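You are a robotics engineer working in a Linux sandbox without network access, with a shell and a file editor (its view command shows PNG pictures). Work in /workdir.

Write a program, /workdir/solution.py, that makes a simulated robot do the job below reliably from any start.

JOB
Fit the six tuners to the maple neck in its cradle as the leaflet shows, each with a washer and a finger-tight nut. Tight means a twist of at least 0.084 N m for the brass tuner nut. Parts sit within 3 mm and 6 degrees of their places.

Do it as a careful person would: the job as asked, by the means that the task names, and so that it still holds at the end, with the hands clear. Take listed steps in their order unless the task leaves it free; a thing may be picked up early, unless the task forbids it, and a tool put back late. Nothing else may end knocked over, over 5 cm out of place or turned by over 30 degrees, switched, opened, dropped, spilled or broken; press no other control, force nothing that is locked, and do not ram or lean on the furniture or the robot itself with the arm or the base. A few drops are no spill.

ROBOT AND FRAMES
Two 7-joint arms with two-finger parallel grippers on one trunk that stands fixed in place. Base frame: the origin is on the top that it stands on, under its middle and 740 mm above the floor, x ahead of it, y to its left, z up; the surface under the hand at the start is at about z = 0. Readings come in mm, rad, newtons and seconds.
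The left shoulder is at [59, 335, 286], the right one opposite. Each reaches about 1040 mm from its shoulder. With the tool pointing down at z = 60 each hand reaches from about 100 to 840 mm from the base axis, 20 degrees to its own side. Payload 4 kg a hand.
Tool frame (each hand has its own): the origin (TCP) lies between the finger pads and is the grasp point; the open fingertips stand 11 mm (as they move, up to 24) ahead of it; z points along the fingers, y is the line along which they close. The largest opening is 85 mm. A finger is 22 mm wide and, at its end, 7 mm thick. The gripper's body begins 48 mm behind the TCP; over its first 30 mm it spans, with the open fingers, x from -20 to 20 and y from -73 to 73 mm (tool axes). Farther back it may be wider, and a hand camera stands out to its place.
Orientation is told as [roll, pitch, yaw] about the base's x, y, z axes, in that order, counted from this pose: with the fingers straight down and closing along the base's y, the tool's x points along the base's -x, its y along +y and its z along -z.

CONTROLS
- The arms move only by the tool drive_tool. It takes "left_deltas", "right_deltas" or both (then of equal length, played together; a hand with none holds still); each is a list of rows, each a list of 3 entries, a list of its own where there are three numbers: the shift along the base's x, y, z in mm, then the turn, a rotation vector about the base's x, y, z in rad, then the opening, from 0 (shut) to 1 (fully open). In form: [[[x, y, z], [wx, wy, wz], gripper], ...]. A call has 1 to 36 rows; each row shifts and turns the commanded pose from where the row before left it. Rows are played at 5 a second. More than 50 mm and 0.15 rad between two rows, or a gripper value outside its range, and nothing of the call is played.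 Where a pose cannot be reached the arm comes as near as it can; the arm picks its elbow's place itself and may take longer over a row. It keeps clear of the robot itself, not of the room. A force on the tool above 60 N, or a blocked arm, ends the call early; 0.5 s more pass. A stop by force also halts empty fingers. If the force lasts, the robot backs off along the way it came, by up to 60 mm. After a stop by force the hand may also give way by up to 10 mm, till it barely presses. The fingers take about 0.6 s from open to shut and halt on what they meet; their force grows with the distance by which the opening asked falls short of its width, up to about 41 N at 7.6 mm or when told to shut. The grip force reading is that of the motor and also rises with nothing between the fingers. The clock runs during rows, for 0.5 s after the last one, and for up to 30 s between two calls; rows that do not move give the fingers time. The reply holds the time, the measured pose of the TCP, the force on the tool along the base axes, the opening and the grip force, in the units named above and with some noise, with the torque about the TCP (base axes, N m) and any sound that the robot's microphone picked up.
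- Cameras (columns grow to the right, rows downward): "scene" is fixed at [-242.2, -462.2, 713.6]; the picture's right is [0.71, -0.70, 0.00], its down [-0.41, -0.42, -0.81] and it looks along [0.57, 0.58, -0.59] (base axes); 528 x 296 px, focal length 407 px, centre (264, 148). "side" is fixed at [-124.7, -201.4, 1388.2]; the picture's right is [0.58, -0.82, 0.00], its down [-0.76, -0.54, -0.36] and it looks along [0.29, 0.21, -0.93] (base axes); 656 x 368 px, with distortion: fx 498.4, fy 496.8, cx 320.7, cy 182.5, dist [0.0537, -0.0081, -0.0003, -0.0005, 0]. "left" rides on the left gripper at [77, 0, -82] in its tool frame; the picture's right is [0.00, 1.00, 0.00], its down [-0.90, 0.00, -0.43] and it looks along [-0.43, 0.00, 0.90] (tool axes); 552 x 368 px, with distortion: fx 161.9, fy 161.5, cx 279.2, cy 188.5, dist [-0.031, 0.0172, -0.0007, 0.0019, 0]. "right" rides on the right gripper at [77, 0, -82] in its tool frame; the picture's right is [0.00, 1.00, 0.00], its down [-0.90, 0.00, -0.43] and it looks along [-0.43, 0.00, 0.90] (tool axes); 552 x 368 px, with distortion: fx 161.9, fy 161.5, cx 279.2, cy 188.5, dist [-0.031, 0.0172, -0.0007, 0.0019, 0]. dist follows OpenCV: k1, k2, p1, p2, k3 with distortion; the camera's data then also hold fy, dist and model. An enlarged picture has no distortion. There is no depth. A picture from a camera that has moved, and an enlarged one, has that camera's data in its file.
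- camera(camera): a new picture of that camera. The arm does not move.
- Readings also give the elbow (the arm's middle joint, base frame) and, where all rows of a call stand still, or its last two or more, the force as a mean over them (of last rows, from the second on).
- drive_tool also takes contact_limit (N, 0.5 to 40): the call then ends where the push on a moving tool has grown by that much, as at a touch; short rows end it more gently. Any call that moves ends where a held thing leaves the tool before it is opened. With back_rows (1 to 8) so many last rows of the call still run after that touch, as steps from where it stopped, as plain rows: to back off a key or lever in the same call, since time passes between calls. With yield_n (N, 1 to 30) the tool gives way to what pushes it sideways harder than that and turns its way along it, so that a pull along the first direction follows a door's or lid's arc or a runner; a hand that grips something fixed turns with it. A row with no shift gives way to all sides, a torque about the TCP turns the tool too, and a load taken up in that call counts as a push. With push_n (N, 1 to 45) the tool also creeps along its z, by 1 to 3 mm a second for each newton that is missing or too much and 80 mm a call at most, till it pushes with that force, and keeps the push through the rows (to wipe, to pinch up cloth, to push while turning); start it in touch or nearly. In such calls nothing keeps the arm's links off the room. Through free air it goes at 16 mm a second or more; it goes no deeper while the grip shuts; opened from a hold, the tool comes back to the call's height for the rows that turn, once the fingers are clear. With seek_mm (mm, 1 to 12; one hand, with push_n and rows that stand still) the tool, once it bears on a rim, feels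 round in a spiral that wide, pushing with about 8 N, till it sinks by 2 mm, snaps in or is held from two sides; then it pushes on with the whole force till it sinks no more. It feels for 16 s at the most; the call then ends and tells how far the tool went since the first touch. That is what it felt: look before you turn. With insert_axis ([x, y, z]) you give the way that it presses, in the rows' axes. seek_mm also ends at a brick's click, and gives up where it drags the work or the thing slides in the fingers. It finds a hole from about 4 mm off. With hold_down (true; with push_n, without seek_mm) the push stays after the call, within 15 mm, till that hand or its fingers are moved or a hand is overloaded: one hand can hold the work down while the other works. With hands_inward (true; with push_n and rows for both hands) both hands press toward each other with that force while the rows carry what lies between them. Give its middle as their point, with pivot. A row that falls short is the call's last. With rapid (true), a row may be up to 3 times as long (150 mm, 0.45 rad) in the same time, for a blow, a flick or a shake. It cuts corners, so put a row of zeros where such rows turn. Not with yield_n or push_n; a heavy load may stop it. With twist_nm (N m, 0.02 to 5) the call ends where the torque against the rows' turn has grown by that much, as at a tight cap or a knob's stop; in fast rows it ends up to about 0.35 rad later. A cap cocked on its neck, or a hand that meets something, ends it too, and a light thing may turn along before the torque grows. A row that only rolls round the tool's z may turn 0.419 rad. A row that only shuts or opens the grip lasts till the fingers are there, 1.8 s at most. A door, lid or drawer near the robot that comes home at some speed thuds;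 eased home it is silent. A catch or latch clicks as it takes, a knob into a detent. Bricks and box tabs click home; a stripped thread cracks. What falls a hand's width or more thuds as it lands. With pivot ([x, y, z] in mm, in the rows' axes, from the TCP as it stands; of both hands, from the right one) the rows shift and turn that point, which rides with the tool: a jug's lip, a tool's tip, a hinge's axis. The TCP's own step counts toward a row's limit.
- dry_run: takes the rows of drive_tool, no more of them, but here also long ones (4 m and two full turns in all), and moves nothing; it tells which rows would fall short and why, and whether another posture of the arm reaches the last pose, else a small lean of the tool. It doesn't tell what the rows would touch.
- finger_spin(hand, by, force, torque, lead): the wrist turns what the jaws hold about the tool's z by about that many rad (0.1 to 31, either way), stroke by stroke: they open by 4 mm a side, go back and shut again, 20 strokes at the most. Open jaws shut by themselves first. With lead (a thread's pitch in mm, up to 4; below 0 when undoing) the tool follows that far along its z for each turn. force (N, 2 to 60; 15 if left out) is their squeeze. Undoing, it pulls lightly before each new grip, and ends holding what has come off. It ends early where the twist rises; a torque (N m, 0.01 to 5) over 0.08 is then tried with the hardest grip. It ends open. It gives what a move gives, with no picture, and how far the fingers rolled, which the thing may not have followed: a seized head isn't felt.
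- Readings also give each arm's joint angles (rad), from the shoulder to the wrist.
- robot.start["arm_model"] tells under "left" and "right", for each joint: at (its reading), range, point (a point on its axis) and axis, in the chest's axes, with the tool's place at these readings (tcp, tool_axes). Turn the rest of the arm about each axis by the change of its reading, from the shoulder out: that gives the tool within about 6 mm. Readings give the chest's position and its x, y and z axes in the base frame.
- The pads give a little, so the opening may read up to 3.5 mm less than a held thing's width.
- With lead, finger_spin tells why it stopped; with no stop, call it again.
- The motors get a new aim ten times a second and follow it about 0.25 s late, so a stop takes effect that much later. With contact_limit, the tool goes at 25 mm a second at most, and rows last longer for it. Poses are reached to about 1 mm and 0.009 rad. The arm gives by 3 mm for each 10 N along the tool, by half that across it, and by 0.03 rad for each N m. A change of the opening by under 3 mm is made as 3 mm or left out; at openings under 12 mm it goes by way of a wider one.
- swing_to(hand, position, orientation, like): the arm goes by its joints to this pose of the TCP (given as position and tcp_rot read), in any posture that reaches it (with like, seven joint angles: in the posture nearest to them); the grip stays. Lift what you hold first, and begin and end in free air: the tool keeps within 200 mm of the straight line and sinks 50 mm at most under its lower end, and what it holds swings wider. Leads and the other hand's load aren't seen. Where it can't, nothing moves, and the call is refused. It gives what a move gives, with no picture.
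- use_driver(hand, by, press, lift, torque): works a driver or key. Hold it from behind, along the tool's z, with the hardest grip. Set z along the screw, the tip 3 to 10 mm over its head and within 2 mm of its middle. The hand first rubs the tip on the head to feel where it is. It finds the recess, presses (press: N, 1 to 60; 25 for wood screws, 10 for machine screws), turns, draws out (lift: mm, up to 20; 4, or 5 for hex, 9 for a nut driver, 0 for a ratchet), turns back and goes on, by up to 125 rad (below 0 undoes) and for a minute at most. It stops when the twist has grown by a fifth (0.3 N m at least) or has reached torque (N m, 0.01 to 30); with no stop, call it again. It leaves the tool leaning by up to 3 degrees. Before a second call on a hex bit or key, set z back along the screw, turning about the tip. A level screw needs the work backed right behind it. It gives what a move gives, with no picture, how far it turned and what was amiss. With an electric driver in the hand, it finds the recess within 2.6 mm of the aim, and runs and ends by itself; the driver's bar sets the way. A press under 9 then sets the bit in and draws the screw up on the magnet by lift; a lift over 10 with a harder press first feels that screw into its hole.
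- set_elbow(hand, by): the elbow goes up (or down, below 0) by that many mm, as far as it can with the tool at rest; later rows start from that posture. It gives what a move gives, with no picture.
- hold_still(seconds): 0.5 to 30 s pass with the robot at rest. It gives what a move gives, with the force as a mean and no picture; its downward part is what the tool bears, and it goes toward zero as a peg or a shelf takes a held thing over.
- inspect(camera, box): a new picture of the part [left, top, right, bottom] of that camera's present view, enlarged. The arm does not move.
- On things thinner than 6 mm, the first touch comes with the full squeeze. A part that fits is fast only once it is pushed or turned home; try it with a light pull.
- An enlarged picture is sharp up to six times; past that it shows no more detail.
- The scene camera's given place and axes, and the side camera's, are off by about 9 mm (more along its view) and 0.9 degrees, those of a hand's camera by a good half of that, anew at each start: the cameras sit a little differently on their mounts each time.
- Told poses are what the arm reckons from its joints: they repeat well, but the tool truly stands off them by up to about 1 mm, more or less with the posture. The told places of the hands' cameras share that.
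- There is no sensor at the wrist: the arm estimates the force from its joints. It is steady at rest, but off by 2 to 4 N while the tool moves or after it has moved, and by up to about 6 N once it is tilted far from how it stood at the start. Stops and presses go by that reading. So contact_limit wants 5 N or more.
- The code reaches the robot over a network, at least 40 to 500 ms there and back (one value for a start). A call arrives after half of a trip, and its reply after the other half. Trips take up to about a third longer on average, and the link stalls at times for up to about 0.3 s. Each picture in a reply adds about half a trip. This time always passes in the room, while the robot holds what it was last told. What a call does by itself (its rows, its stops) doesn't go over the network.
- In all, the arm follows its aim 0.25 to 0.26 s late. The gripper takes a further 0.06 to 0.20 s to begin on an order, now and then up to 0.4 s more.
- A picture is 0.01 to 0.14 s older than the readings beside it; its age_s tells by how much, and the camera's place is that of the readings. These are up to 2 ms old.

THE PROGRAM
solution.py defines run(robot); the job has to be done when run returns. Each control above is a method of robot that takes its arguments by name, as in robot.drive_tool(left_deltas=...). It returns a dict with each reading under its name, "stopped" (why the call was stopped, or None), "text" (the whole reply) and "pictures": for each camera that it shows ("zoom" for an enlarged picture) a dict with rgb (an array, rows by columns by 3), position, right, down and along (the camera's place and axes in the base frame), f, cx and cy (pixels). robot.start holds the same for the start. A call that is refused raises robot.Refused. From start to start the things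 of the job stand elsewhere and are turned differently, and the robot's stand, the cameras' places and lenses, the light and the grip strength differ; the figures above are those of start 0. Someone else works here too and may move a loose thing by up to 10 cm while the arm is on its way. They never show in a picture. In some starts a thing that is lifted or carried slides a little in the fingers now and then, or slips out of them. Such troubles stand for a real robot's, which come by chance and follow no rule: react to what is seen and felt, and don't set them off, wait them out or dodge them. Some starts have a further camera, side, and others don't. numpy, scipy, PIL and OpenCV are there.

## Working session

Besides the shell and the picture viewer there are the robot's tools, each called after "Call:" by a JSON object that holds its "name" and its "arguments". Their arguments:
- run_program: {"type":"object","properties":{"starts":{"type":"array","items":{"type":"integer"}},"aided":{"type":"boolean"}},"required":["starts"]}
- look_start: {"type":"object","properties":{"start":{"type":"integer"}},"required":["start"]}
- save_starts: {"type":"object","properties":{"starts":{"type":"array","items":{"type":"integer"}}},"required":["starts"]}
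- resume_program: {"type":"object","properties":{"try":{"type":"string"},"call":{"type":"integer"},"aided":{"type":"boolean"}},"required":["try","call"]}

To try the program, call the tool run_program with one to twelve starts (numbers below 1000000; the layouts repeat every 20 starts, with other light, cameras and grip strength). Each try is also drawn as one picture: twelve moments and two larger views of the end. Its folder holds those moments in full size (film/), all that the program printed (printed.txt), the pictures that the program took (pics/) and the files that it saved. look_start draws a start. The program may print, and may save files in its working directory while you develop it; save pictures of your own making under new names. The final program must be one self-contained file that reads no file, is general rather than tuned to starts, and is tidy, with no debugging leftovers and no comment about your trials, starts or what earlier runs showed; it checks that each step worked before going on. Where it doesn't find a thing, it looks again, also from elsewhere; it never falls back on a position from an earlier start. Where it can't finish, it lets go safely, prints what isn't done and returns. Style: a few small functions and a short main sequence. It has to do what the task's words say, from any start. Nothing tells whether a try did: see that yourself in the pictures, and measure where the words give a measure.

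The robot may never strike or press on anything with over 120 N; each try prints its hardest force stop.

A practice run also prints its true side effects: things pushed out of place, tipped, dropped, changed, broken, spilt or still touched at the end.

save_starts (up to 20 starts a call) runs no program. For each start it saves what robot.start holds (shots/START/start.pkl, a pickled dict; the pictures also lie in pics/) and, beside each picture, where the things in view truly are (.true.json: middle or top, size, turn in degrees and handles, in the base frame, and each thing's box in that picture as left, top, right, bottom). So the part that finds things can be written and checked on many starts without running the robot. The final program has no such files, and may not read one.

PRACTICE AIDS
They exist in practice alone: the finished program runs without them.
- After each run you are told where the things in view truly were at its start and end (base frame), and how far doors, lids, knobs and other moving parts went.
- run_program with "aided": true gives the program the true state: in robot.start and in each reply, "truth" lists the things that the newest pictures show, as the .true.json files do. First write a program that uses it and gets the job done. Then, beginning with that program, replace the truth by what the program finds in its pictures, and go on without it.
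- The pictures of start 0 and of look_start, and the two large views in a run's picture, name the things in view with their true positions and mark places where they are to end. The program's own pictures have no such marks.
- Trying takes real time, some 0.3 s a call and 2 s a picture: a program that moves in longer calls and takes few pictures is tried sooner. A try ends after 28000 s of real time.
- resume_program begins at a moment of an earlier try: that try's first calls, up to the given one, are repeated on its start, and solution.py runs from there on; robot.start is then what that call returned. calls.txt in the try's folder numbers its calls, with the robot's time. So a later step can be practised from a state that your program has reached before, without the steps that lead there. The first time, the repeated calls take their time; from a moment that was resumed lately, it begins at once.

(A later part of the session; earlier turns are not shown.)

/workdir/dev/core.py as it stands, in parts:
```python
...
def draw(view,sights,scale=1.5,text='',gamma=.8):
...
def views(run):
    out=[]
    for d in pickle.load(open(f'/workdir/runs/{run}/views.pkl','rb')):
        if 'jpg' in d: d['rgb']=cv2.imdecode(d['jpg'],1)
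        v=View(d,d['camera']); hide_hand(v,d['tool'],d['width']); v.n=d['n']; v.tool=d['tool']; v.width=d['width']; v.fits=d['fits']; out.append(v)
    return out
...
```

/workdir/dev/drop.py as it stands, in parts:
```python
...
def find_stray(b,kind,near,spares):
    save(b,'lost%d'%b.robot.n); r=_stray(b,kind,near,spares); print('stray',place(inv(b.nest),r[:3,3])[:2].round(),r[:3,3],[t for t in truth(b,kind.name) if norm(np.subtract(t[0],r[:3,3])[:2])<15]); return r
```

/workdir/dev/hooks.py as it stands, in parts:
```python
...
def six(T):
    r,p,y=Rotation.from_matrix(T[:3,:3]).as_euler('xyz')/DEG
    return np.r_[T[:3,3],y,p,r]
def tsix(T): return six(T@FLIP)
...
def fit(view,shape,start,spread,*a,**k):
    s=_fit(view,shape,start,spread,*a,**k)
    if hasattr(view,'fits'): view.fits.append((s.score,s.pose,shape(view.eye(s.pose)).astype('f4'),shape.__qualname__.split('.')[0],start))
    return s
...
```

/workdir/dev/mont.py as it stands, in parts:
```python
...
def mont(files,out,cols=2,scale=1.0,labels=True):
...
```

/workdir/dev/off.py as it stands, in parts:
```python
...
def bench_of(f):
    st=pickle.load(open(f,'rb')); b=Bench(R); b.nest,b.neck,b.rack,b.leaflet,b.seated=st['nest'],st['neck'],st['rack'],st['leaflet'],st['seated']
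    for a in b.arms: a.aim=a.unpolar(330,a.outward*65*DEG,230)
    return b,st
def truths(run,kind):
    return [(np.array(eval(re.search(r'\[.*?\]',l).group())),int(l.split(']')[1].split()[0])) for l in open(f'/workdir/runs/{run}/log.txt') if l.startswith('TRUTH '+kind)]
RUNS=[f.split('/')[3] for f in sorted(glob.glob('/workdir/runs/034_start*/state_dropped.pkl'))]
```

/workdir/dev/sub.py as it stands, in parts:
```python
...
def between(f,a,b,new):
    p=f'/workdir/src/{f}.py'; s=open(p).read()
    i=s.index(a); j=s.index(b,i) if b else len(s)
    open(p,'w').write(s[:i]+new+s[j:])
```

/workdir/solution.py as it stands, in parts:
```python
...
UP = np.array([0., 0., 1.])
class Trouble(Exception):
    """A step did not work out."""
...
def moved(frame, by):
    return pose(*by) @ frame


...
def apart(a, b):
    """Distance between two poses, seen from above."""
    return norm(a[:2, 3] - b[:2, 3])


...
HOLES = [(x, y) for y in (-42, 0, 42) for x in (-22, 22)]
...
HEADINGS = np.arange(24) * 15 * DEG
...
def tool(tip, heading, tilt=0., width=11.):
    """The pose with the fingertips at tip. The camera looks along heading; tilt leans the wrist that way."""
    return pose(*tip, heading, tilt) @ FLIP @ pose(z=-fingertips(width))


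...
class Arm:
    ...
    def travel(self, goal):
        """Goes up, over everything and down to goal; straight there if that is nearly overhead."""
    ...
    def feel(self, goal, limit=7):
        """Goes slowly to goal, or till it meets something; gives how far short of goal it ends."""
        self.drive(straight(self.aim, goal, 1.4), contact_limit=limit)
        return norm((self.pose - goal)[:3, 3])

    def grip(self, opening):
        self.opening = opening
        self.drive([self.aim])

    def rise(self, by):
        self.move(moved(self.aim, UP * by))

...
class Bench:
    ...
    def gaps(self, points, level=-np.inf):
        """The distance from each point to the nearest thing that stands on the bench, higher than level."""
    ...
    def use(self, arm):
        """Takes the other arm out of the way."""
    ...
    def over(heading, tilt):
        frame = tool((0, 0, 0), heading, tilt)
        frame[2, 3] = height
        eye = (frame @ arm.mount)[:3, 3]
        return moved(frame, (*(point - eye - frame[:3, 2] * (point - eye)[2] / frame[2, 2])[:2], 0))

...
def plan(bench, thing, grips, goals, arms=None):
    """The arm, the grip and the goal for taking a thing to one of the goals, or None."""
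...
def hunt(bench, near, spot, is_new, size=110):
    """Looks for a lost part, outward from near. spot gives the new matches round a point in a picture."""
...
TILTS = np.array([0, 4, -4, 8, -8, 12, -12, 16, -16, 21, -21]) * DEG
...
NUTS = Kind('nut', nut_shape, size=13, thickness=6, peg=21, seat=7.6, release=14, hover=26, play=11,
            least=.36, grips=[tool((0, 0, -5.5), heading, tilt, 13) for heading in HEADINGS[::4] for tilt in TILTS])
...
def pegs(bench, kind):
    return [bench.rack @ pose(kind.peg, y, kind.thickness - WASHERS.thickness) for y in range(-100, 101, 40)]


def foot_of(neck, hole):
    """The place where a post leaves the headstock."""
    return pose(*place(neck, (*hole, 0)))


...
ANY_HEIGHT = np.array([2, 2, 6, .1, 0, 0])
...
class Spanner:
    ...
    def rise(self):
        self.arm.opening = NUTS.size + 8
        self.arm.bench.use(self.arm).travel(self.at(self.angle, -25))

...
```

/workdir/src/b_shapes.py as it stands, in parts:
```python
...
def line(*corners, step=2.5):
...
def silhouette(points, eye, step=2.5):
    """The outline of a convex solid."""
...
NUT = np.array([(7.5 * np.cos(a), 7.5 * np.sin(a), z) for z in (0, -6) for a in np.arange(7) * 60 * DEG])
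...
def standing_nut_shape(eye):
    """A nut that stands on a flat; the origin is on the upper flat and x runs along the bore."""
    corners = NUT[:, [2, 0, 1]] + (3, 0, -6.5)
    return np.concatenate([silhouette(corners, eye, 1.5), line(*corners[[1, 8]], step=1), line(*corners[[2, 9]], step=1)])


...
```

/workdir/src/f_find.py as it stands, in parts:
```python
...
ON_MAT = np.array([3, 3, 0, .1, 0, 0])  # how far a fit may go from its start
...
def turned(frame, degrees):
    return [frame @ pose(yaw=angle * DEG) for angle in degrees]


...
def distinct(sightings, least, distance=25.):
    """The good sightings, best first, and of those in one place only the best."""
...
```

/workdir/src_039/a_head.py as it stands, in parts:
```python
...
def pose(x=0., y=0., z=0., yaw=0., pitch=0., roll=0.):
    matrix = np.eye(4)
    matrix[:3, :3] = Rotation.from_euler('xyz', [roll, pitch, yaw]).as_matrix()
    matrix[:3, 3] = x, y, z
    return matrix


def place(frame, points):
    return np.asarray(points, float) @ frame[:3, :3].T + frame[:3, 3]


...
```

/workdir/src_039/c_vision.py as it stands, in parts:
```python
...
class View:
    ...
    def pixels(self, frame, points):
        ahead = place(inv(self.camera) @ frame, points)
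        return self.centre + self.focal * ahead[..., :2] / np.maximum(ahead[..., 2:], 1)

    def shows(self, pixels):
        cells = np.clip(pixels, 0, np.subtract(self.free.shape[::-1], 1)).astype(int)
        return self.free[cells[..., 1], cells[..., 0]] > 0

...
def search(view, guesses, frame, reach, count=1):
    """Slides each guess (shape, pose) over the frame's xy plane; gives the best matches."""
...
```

```bash
cd /workdir; cat src/k_tighten.py src/m_main.py dev/hooks.py dev/drop.py dev/t30.py dev/e13.py dev/e9.py| cut -c1-200
```

```text
# ---------------------------------------------------------------- tightening

SIXTH = 60 * DEG
PITCH = 1.


class Spanner:
    """A hand that works a nut. It swings clockwise about the post, from its start through its stroke."""

    def __init__(self, arm, seat, heading, tilt, stroke):
        self.arm, self.seat, self.stroke, self.angle = arm, seat, stroke, 0.
        self.start = tool((0, 0, -4.8), heading, tilt, NUTS.size)

    def at(self, angle, sink=0.):
        return self.seat @ pose(z=-sink, yaw=-angle) @ self.start

    def way(self, a, b, sink=0.):
        shares = np.linspace(0, 1, int(abs(b - a) / .4) + 2)[1:]
        return [self.at(a + share * (b - a), share * sink) for share in shares]

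    def fits(self):
        way = self.way(0, self.stroke)
        return not any(map(self.arm.strain, way)) and self.arm.reaches(self.at(0), then=way)

    def rise(self):
        self.arm.opening = NUTS.size + 8
        self.arm.bench.use(self.arm).travel(self.at(self.angle, -25))

    def straddle(self, nut):
        """Goes down with the open jaws square to the nut's flats."""
        self.angle = (yaw_of(self.start) - yaw_of(nut)) % SIXTH
        self.arm.move(self.at(self.angle, -18))
        if self.arm.feel(self.at(self.angle)) > 2.5:
            raise Trouble('the jaws do not go down round a nut')

    def turn(self, by, opening):
        """Turns the nut on, as far as the stroke allows; gives the jaws' width."""
        end = min(self.angle + by, self.stroke)
        way = self.way(self.angle, end, .3 + PITCH * (end - self.angle) / (2 * np.pi))
        self.arm.opening, self.angle = opening, end
        if self.arm.drive([self.arm.aim] + way, rapid=True, twist_nm=.9):
            raise Trouble('the hand is held up at a nut')
        print('     stroke', self.arm.width, self.arm.reading('finger_force'), self.arm.reading('torque')[2], '%.1f' % (self.arm.pose - self.at(end))[2, 3])  #D
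        return self.arm.width

    def back(self):
        """Opens and swings back by whole sixths, to the next pair of flats."""
        begin = (self.angle + 1e-6) % SIXTH
        self.arm.opening = NUTS.size + 8
        self.arm.drive([self.arm.aim] + self.way(self.angle, begin), rapid=True)
        self.arm.settle(self.at(begin))
        self.angle = begin

    def run_down(self, turns):
        """Spins the nut with a light grip, by so many turns or till the jaws slip on it."""
        for _ in range(int(turns * 2 * np.pi / self.stroke) + 1):
            width = self.turn(self.stroke, NUTS.size - 3)
            self.back()
            if abs(width - NUTS.size) > .9:
                return

    def snug(self):
        """Turns on with the full grip. The nut is tight once its corners force the jaws apart."""
        narrowest = np.inf
        for _ in range(8):
            if self.angle > self.stroke - .01:
                self.back()
                narrowest = np.inf
            if narrowest == np.inf:
                self.arm.grip(0)
                narrowest = self.arm.width
            width = self.turn(20 * DEG, 0)
            if narrowest > NUTS.size - 1.5 and width > narrowest + .9:
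                return True
            narrowest = min(narrowest, width)
        return False


def spanner_for(bench, seat):
    """The most upright hand that can work a nut, with its longest stroke."""
    for tilt, sixths, arm, heading in itertools.product(TILTS, (4, 3, 2, 1), bench.arms, HEADINGS):
        spanner = Spanner(arm, seat, heading, tilt, sixths * SIXTH)
        if not arm.strain(spanner.at(0)) and spanner.fits():
            return spanner
    raise Trouble('a nut is out of reach')


def tighten(bench, hole):
    spanner = spanner_for(bench, foot_of(bench.neck, hole) @ pose(z=NUTS.seat))
    print('  tighten', spanner.arm.side, tsix(spanner.start)[3:5], round(spanner.stroke / DEG))  #D
    tight = False
    for _ in range(8):
        spanner.rise()
        nut, gap = sight_on_post(spanner.arm, NUTS, hole)
        if tight and gap < 1.5:
            return
        spanner.seat = pose(*nut.pose[:2, 3], spanner.seat[2, 3])
        spanner.straddle(nut.pose)
        if gap > 1.2:
            spanner.run_down(gap / PITCH)
        else:
            tight = spanner.snug()
            spanner.arm.grip(NUTS.size + 8)
    raise Trouble('a nut does not get tight')


def fit_nuts(bench):
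    fit_rings(bench, NUTS)


def tighten_nuts(bench):
    for hole in HOLES:
        if not any(succeeds(tighten, bench, hole) for _ in range(3)):
            raise Trouble('a nut cannot be tightened')


# ---------------------------------------------------------------- the job

def get_ready(bench):
    for arm in bench.arms[::-1]:
        for distance in (330, 400, 470):
            arm.park(distance)
            if arm.calibrate():
                break
        else:
            raise Trouble(f'the {arm.side} camera does not show the fingers')
    survey(bench)


def run(robot):
    bench = Bench(robot)
    steps = [('finding the parts', get_ready), ('the tuners', fit_tuners), ('the neck', fit_neck),
             ('the washers', fit_washers), ('the nuts', fit_nuts), ('tightening the nuts', tighten_nuts)]
    while steps and succeeds(steps[0][1], bench):
        save(bench, steps[0][1].__name__)  #D
        steps.pop(0)
    for arm in bench.arms:
        with suppress(Trouble):
            arm.park()
    print('Not done: ' + ', '.join(name for name, _ in steps) if steps else 'All six tuners are fitted.')
# ---- dev hooks
import pickle, time, sys
np.set_printoptions(precision=2,suppress=True,linewidth=170)
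LOG=[]; T0=time.time()
def six(T):
    r,p,y=Rotation.from_matrix(T[:3,:3]).as_euler('xyz')/DEG
    return np.r_[T[:3,3],y,p,r]
def tsix(T): return six(T@FLIP)
class Spy:
    def __init__(s,robot): s.r=robot; s.start=robot.start; s.Refused=robot.Refused; s.n=0; s.calls=[]
    def __getattr__(s,name):
        def call(**kw):
            s.n+=1
            try: r=getattr(s.r,name)(**kw)
            except s.Refused as e: print(f'#{s.n} {name} REFUSED',e); raise
            s.calls.append((name,kw,{a:b for a,b in r.items() if a!='pictures'}))
            extra=[l for l in r['text'].split('\n') if not l.startswith(('left_','right_','chest','t:','left joints','right joints'))]
            if name=='dry_run':
                if 'every row' not in r['text']: print(f'#{s.n} dry',r['text'].split('(row')[-1][:60])
            elif name!='inspect' and (VERBOSE or any('changed by as much' not in e for e in extra)):
                hs=[h for h in('left','right') if h+'_deltas' in kw or kw.get('hand')==h] or ['left','right']
                print(f'#{s.n} {name}',{k:(len(v) if 'deltas' in k else v) for k,v in kw.items()},'t',r.get('t'),*[(h[0],r[h+'_position'],r[h+'_tcp_rot'],'F',r[h+'_force'],'T',r[h+'_torque'],'w',r[h+'
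            return r
        return call
VERBOSE=False
_view=Arm.view
def _v(self,point,size):
    v=_view(self,point,size); v.n=self.bench.robot.n; v.tool=self.pose; v.width=self.width; v.fits=[]
    LOG.append(dict(n=v.n,jpg=cv2.imencode('.png',np.round(np.exp(v.image)-20).astype('u1'))[1],camera=v.camera,f=v.focal,cx=v.centre[0]+.5,cy=v.centre[1]+.5,free=np.packbits(v.free,1),tool=v.tool,wid
Arm.view=_v
_fit=fit
def fit(view,shape,start,spread,*a,**k):
    s=_fit(view,shape,start,spread,*a,**k)
    if hasattr(view,'fits'): view.fits.append((s.score,s.pose,shape(view.eye(s.pose)).astype('f4'),shape.__qualname__.split('.')[0],start))
    return s
def dump(spy):
    out=LOG
    pickle.dump(out,open('views.pkl','wb'))
    pickle.dump([(n,k,{a:b for a,b in r.items() if a!='pictures'}) for n,k,r in spy.calls],open('calls.pkl','wb'))
main=run
def run(robot):
    import sys,io
    spy=Spy(robot); t=time.time(); OUT=sys.stdout; sys.stdout=BUF=io.StringIO()
    try: main(spy)
    except Exception:
        import traceback; print(' | '.join(l.strip().split(', in ')[-1] for l in traceback.format_exc().split('\n') if l.startswith('  File') or l[:1].strip()))
    dump(spy); sys.stdout=OUT; txt=BUF.getvalue(); open('log.txt','w').write(txt); print(*[l[:170] for l in txt.split('\n') if l[:2] in('Se','No','Al','Tr')][-6:],sep='\n'); import resource; print('re
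import base64
def save(b,name):
    b.robot.hold_still(seconds=.5)
    st=dict(call=b.robot.n+BASE,nest=b.nest,neck=b.neck,rack=b.rack,seated=b.seated,leaflet=b.leaflet,extra=getattr(b,'extra',None),
        loose=[(t.score,t.pose,1 if t.shape is TUNERS[1] else -1) for t in b.loose],
        arms=[dict(side=a.side,model=a.model,joints=a.joints,home=a.home,shoulder=a.shoulder,mount=a.mount,aim=a.aim,opening=a.opening,outward=a.outward,lens={k:(v.shape if k=='rgb' else v) for k,v in
    pickle.dump(st,open(f'state_{name}.pkl','wb')); print('saved',name,'call',st['call']); open('log.txt','w').write(sys.stdout.getvalue())
BASE=0
def restore(robot):
    global BASE
    st=pickle.loads(base64.b64decode(STATE)); BASE=st['call']
    b=Bench.__new__(Bench); b.robot=robot; b.readings=robot.start
    for k in('nest','neck','rack','seated','leaflet','extra'): setattr(b,k,st[k])
    b.loose=[Sighting(s,p,TUNERS[d]) for s,p,d in st['loose']]
    arms=[]
    for d in st['arms']:
        a=Arm.__new__(Arm); a.__dict__.update(OLD[d['side']]); a.__dict__.update(d); a.bench=b; a.lens['rgb']=np.zeros(a.lens['rgb'],'u1'); arms.append(a)
    b.left,b.right=b.arms=tuple(arms); b.latest=b.left
    return b
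OLD={'left': {'model': {'at': [-0.23213, 0.25918, -0.73286, 1.68704, 0.18099, 1.26519, 2.60298], 'range': [[-3.05433, 3.05433], [-2.19911, 2.19911], [-3.05433, 3.05433], [0.03491, 2.53073], [-3.05433,
for _d in OLD.values(): _d['joints']=np.array(_d['joints']); _d['home']=np.array(_d['home'])
# lets some rings fall on purpose on their way to the post
DROPS={'washer':[1,1,1,1,0,0],'nut':[0]*6}; _put=put_ring; FRESH=[True]
_ready=make_ready
def make_ready(bench,kind,ring,spares):
    FRESH[0]=any(apart(ring,p)<.01 for p in pegs(bench,kind)); return _ready(bench,kind,ring,spares)
def truth(b,name): 
    return [(d['centre'],d['tilt']) for d in b.readings.get('truth',[]) if name in d['name'] and 'tuner' in d['name']]
def put_ring(arm,kind,held,goal,landmark):
    b=arm.bench
    if FRESH[0] and DROPS[kind.name] and DROPS[kind.name].pop(0):
        rng=np.random.default_rng(int(b.nest[0,3]*1000)+b.robot.n)
        path=arm.way(arm.aim,moved(goal@inv(held),UP*kind.hover))[:36]
        rows=arm.rows(path); k=rng.integers(1,len(rows)); rows=rows[:k+3]
        for r in rows[k:]: r[2]=40/85
        b.readings=b.robot.drive_tool(**{arm.side+'_deltas':rows}); arm.opening=40; arm.aim=arm.pose
        raise Trouble('dropped on purpose at %s'%place(inv(b.nest),path[k][:3,3]).round())
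    _put(arm,kind,held,goal,landmark)
_stray=find_stray
def find_stray(b,kind,near,spares):
    save(b,'lost%d'%b.robot.n); r=_stray(b,kind,near,spares); print('stray',place(inv(b.nest),r[:3,3])[:2].round(),r[:3,3],[t for t in truth(b,kind.name) if norm(np.subtract(t[0],r[:3,3])[:2])<15]); r
from off import *
ims=[]
for run in RUNS:
    V=views(run)[-14:]
    for p,t in truths(run,'nut'):
        if 30<t<150:
            c=[(norm(v.pixels(pose(),p)-(276,184))+norm(v.eye(pose(*p))),v) for v in V]; v=min(c,key=lambda c:c[0])[1]
            s=find(v,standing_nut_shape,turned(pose(*p[:2],p[2]+6),range(0,180,6)),9,ANY_HEIGHT)
            u=v.pixels(pose(),p).astype(int); im=draw(v,[s],1)
            im=cv2.resize(cv2.getRectSubPix(im,(200,200),tuple(map(float,u))),(260,260),interpolation=cv2.INTER_CUBIC)
            cv2.putText(im,'%s f%d dz %.1f'%(run[9:],v.focal,s.pose[2,3]-p[2]-6),(3,14),0,.4,(0,255,255)); ims.append(im)
mont(ims,'/workdir/view/a.png',5,1)
def main(robot):
    b=restore(robot)
    for x in b.arms: x.aim=x.pose
    succeeds(fit_rings,b,WASHERS)
def main(robot):
    b=restore(robot); b.loose=[]
    fit_tuners(b)
    save(b,'tuners')
```

```bash
cd /workdir; cat dev/off.py dev/sub.py dev/build.py dev/brief.sh dev/short.sh | cut -c1-220; ls dev runs | tr '\n' ' ' | cut -c1-3000
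```

```text
from core import *
import re
class R: start=pickle.load(open('/workdir/shots/0/start.pkl','rb')); Refused=Exception
Arm.rehearse=lambda self,ways: True
Bench.use=lambda self,arm: arm
def bench_of(f):
    st=pickle.load(open(f,'rb')); b=Bench(R); b.nest,b.neck,b.rack,b.leaflet,b.seated=st['nest'],st['neck'],st['rack'],st['leaflet'],st['seated']
    for a in b.arms: a.aim=a.unpolar(330,a.outward*65*DEG,230)
    return b,st
def truths(run,kind):
    return [(np.array(eval(re.search(r'\[.*?\]',l).group())),int(l.split(']')[1].split()[0])) for l in open(f'/workdir/runs/{run}/log.txt') if l.startswith('TRUTH '+kind)]
RUNS=[f.split('/')[3] for f in sorted(glob.glob('/workdir/runs/034_start*/state_dropped.pkl'))]
def sub(f,*pairs):
    p=f'/workdir/src/{f}.py'; s=open(p).read()
    for a,b in pairs:
        assert s.count(a)==1,(f,a,s.count(a)); s=s.replace(a,b)
    open(p,'w').write(s)
def between(f,a,b,new):
    p=f'/workdir/src/{f}.py'; s=open(p).read()
    i=s.index(a); j=s.index(b,i) if b else len(s)
    open(p,'w').write(s[:i]+new+s[j:])
import glob,sys,base64,pickle
def text(extra=(),final=False):
    out=''.join(open(f).read() for f in sorted(glob.glob('/workdir/src/*.py')))
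    keep,drop=('  #F','  #D') if final else ('  #D','  #F')
    out='\n'.join(l[:-4] if l.endswith(keep) else l for l in out.split('\n') if not l.endswith(drop))
    for f in extra:
        if f.endswith('.pkl'):
            raw=open(f,'rb').read(); out+='\nSTATE=%r\n'%base64.b64encode(raw); print('resume at call',pickle.loads(raw)['call'])
        else: out+='\n'+open(f).read()
    return out
if __name__=='__main__':
    open('/workdir/solution.py','w').write((text(final=True) if sys.argv[1:]==['final'] else text(sys.argv[1:])).rstrip()+'\n')
grep -v '^#\|^    \[\|   neck 0\|on post 0\.[012]\|^saved\|stroke' runs/$1/log.txt | sed 's/  */ /g; s/\(\.[0-9][0-9]\)[0-9]*/\1/g; s/ 0\. 0\. 0\. \]/]/g; s/^UNWIND.*/ UNW/' | awk '/^ /{printf "%s |", $0; next} {print ""
grep -v '^#.*grew' runs/$1/log.txt | sed 's/  */ /g' | awk '/^ stroke/{printf "%s;", $0; next} /^ /{printf "%s |", $0; next} {print ""; printf "%s", $0}' | sed 's/ stroke//g' | cut -c1-${2:-900}
dev: brief.sh build.py calls.py core.py drop.py e1.py e10.py e11.py e12.py e13.py e14.py e15.py e2.py e3.py e4.py e5.py e6.py e7.py e8.py e9.py fing.py fitlib.py geo.py hooks.py logview.py m1.py m2.py mont.py nestfit.pkl nestfit.py off.py scores.py short.sh show.py sub.py t1.py t10.py t11.py t12.py t13.py t14.py t15.py t16.py t17.py t18.py t19.py t2.py t20.py t21.py t22.py t23.py t24.py t25.py t26.py t27.py t28.py t29.py t3.py t30.py t4.py t5.py t6.py t7.py t8.py t9.py xlib.py  runs: 002_start0 003_start0 004_start0 005_start1 005_start11 005_start17 005_start18 005_start3 005_start4 005_start5 005_start7 006_start17 007_start0 007_start17 008_start17 009_start0 009_start16 010_start0 010_start17 011_start0 011_start17 012_start0 012_start17 013_start17 013_start2 013_start3 014_start3 015_start3 016_start3 017_start3 018_start3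 019_start3 020_start2 021_start2 022_start2 023_start2 024_start2 025_start1 025_start4 025_start5 025_start7 026_start2 027_start7 028_start0 028_start1 028_start16 028_start17 028_start2 028_start3 028_start4 028_start5 028_start6 028_start7 028_start8 028_start9 029_start6 030_start6 031_start6 032_start6 033_start6 034_start0 034_start10 034_start11 034_start12 034_start13 034_start14 034_start15 034_start16 034_start18 034_start3 034_start8 034_start9 035_start2 036_start8 037_start8 038_start8 039_start0 039_start10 039_start11 039_start12 039_start13 039_start15 039_start16 039_start19 039_start3 039_start6 039_start8 039_start9 040_start2 041_start8 042_start2 
```

```bash
cd /workdir; python3 - <<'E'
import sys; sys.path.insert(0,'dev')
from sub import *
between('b_shapes','def standing_nut_shape','def corner_shape','''def standing_nut_shape(eye):
    """A nut that stands on a flat; the origin is on the upper flat and x runs along the bore."""
    corners = (NUT[:, [2, 0, 1]] + (3, 0, -6.5)) * (1.15, 1, 1)
    return np.concatenate([silhouette(corners, eye, 1.5)] + [line(*corners[[i, i + 7]], step=1) for i in (1, 2)])


''')
E
cat > dev/t31.py <<'E'
from off import *
import time
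for run in RUNS:
    b,st=bench_of(f'/workdir/runs/{run}/state_dropped.pkl')
    T=truths(run,'nut'); W=truths(run,'washer'); V=views(run)[-14:]
    out=[]
    for v in V:
        # centre of view on mat
        e=v.camera[:3,3]; d=v.camera[:3,:3]@np.r_[(np.array([276,184])-v.centre)/v.focal,1]; p=e+d*(10-e[2])/d[2]
        if v.focal>700: continue
        found=[]
        for z in (13,25,52.5):
            level=pose(*p[:2],z)
            for m in search(v,[(standing_nut_shape,g) for g in turned(level,range(0,180,10))],level,95,6):
                found.append(fit(v,standing_nut_shape,m.pose,ON_MAT))
        for s in distinct(found,.5,12):
            near=min(T+[(q,-1) for q,_ in W],key=lambda t:norm(t[0][:2]-s.pose[:2,3])) if T else None
            dd=norm(near[0][:2]-s.pose[:2,3]) if near else 999
            out.append('%.2f z%d %s'%(s.score,s.pose[2,3],('t%d'%near[1]) if dd<8 else 'FALSE%s'%place(inv(b.nest),s.pose[:3,3])[:2].round()))
    print(run,[t for _,t in T],'|'.join(out)[:600])
E
cd dev; timeout 550 python3 t31.py 2>&1 | cut -c1-700 | head -40
```

```text
034_start0 [0, 180, 0] 0.66 z13 FALSE[  52. -167.]|0.52 z13 FALSE[17. 13.]|0.50 z13 t180|0.66 z13 FALSE[  54. -166.]
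034_start10 [180, 0, 0] 
034_start12 [0, 180, 0] 0.59 z52 FALSE[37. 18.]|0.56 z13 FALSE[34. 35.]|0.54 z25 FALSE[34. 30.]|0.53 z13 t0
034_start14 [0, 180, 0] 0.50 z25 FALSE[  95. -129.]|0.50 z13 FALSE[ 17. -33.]
034_start15 [90, 90, 0] 0.64 z13 t90|0.53 z25 t90|0.73 z25 t90|0.65 z13 t90|0.60 z13 FALSE[ 118. -223.]|0.60 z13 t90|0.59 z52 FALSE[ 111. -280.]|0.58 z25 FALSE[ 116. -219.]|0.58 z13 t0|0.57 z25 t0|0.56 z52 FALSE[ 111. -211.]|0.54 z52 FALSE[ 117. -235.]|0.63 z13 t90|0.66 z13 t90|0.60 z25 t90|0.58 z13 t90
034_start16 [180, 90, 180] 0.72 z13 FALSE[ 84. -61.]|0.70 z13 t90|0.67 z25 t90|0.65 z25 FALSE[ 87. -62.]|0.56 z13 t180|0.55 z13 t180|0.55 z25 t180|0.54 z25 t180|0.53 z52 t180|0.52 z13 FALSE[ 85. -61.]|0.52 z25 FALSE[ 85. -63.]|0.51 z13 t90|0.67 z13 t90|0.66 z13 FALSE[ 85. -60.]|0.50 z25 t90|0.74 z13 FALSE[ 86. -61.]|0.54 z25 FALSE[ 82. -60.]|0.74 z13 FALSE[ 85. -60.]|0.72 z13 t90|0.68 z13 t90
034_start18 [0, 0, 0] 
034_start3 [61, 90, 90] 0.70 z13 t90|0.65 z25 t90|0.70 z13 t90|0.65 z25 t90|0.52 z13 FALSE[  88. -264.]|0.67 z25 FALSE[ 140. -313.]|0.64 z13 FALSE[ 140. -311.]|0.64 z25 FALSE[ 123. -222.]|0.63 z13 FALSE[ 125. -226.]|0.59 z25 FALSE[  90. -258.]|0.58 z52 FALSE[ 117. -214.]|0.57 z13 FALSE[  53. -173.]|0.57 z13 FALSE[  91. -262.]|0.56 z52 FALSE[  87. -248.]|0.52 z52 FALSE[  99. -219.]|0.52 z25 FALSE[ 103. -227.]|0.69 z13 t90|0.70 z13 t90|0.51 z25 FALSE[ 40. -11.]|0.66 z13 t90|0.73 z13 t90
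034_start8 [90, 90, 180] 0.65 z13 t90|0.61 z25 t90|0.56 z13 t90|0.54 z25 t90|0.53 z13 FALSE[  8. -49.]|0.50 z52 FALSE[ 14. -57.]|0.69 z13 t90|0.66 z13 t90
034_start9 [180, 0, 0] 0.55 z25 FALSE[35. 31.]|0.54 z13 FALSE[34. 36.]|0.53 z52 FALSE[38. 20.]|0.63 z13 FALSE[ 41. -13.]
```

```bash
cd /workdir; sed -i 's/for z in (13,25,52.5):/for z in (13,):/; s/        for s in distinct(found,.5,12):/        for s in distinct([f for f in found if b.gaps(f.pose[None,:3,3]-UP*8)[0]>5],.5,12):/' dev/t31.py; cd dev; timeout 550 python3 t31.py 2>&1 | cut -c1-500 | head -40; grep TRUTH ../runs/034_start16/log.txt | cut -c1-100; python3 -c "
import pickle,numpy as np
st=pickle.load(open('/workdir/runs/034_start16/state_dropped.pkl','rb')); print(st['nest'][:3,3],st['rack'][:3,3])"
```

```text
034_start0 [0, 180, 0] 0.66 z13 FALSE[  52. -167.]|0.50 z13 t180|0.66 z13 FALSE[  54. -166.]
034_start10 [180, 0, 0] 
034_start12 [0, 180, 0] 0.53 z13 t0
034_start14 [0, 180, 0] 
034_start15 [90, 90, 0] 0.64 z13 t90|0.63 z13 t90|0.66 z13 t90
034_start16 [180, 90, 180] 0.72 z13 FALSE[ 84. -61.]|0.70 z13 t90|0.56 z13 t180|0.52 z13 FALSE[ 85. -61.]|0.51 z13 t90|0.67 z13 t90|0.66 z13 FALSE[ 85. -60.]|0.74 z13 FALSE[ 86. -61.]|0.74 z13 FALSE[ 85. -60.]|0.72 z13 t90|0.68 z13 t90
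034_start18 [0, 0, 0] 
034_start3 [61, 90, 90] 0.70 z13 t90|0.70 z13 t90|0.57 z13 FALSE[  53. -173.]|0.69 z13 t90|0.70 z13 t90|0.66 z13 t90|0.73 z13 t90
034_start8 [90, 90, 180] 0.65 z13 t90|0.56 z13 t90|0.69 z13 t90|0.66 z13 t90
034_start9 [180, 0, 0] 
TRUTH her [246.0, 515.0, 1.0] 0 [ 90. -80.]
TRUTH her [137.0, 619.0, 40.0] 180 [-19.  24.]
TRUTH her [242.0, 406.0, 13.0] 180 [  86. -189.]
TRUTH her [208.0, 420.0, 2.0] 6 [  52. -175.]
TRUTH her [184.0, 542.0, 40.0] 0 [ 28. -53.]
TRUTH her [209.0, 435.0, 1.0] 180 [  53. -160.]
TRUTH nut [300.0, 555.0, 3.0] 180 [144. -40.]
TRUTH nut [277.0, 507.0, 7.0] 90 [121. -88.]
TRUTH nut [277.0, 471.0, 15.0] 180 [ 121. -124.]
[156.32143977 595.34844453  20.        ] [268.38282176 360.17860484  21.6       ]
```

```bash
cd /workdir/dev; cat > t32.py <<'E'
from off import *
run='034_start16'; b,st=bench_of(f'/workdir/runs/{run}/state_dropped.pkl'); p=place(b.nest,(85,-61,-7)); ims=[]
for v in views(run)[-14:]:
    u=v.pixels(pose(),p)
    if v.shows(u) and len(ims)<4:
        im=draw(v,[],1); ims.append(cv2.resize(cv2.getRectSubPix(im,(160,160),tuple(map(float,u))),(260,260),interpolation=cv2.INTER_CUBIC))
mont(ims,'/workdir/view/a.png',4,1)
E
python3 t32.py 2>&1 | tail -3 | cut -c1-200
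```

```text
(no output)
```

View /workdir/view/a.png

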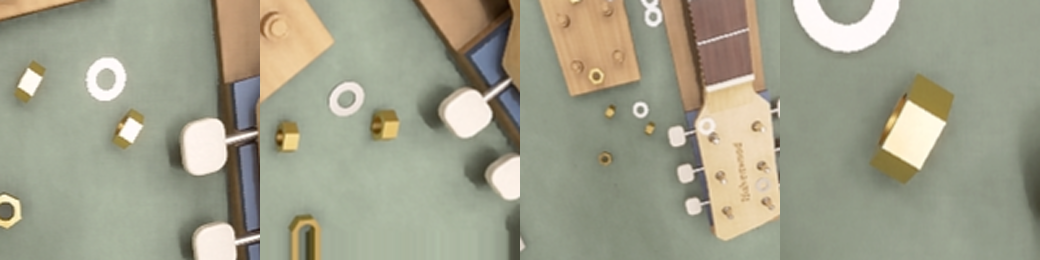

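```bash
cd /workdir; python3 - <<'E'
import sys; sys.path.insert(0,'dev')
from sub import *
between('j_strays','def find_stray','def rectangle','''def find_stray(bench, kind, near, spares):
    """Looks for a washer or a nut that is not where it should be; a nut that stands is pushed over."""
    known = spares + [foot_of(bench.neck, hole) for hole in HOLES] + ([] if kind is NUTS else pegs(bench, NUTS))
    rests = [(kind.shape, z, 60, ANY_HEIGHT) for z in (4, 19, 42)] + [(standing_nut_shape, 13, 180, ON_MAT)] * (kind is NUTS)

    def is_new(seen):
        in_the_open = seen.shape is kind.shape or bench.gaps([seen.pose[:3, 3] - UP * 8])[0] > 5
        return in_the_open and all(apart(seen.pose, ring) > 9 for ring in known)

    def spot(view, point, reach, least, is_new):
        found = []
        for shape, z, span, spread in rests:
            level = pose(*point[:2], z)
            matches = search(view, [(shape, guess) for guess in turned(level, range(0, span, 10))], level, reach, 20)
            found += [fit(view, shape, match.pose, spread) for match in list(filter(is_new, matches))[:6]]
        return distinct(found, least + .1, 12)

    for _ in range(4):
        stray = hunt(bench, near, spot, is_new, 90)
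        if stray.shape is kind.shape:
            return stray.pose
        tip_over(bench, stray.pose)
        near = stray.pose[:3, 3]
    raise Trouble('a nut stays on its edge')


def tip_over(bench, nut):
    """Pushes a standing nut over with the shut fingers, toward where there is more room."""
    start = max((side @ pose(-19) for side in turned(nut, (0, 180))),
                key=lambda start: bench.gaps(place(start, [(-10, 0, 0), (40, 0, 0)])).min())
    pushes = [tool((0, 0, -4), heading, tilt, 0) for heading in HEADINGS[::6] for tilt in TILTS]
    chosen = plan(bench, start, pushes, [start @ pose(17)])
    if not chosen:
        raise Trouble('a nut is out of reach')
    arm, push, goal = chosen
    print('tip over', six(nut), arm.side, tsix(push)[3:5])  #D
    bench.use(arm).grip(0)
    arm.travel(moved(start @ push, UP * 25))
    if arm.feel(start @ push) < 2:
        arm.feel(goal @ push)
    arm.rise(40)


''')
E
sed -i "s/^DROPS=.*_put=/DROPS={'washer':[1,0,1,0,0,0],'nut':[1,1,0,1,1,0]}; _put=/" dev/drop.py; head -3 dev/drop.py | cut -c1-150; python3 dev/build.py dev/hooks.py dev/drop.py; python3 -c "import ast;ast.parse(open('/workdir/solution.py').read())"
```

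```text
# lets some rings fall on purpose on their way to the post
DROPS={'washer':[1,0,1,0,0,0],'nut':[1,1,0,1,1,0]}; _put=put_ring; FRESH=[True]
_ready=make_ready
```

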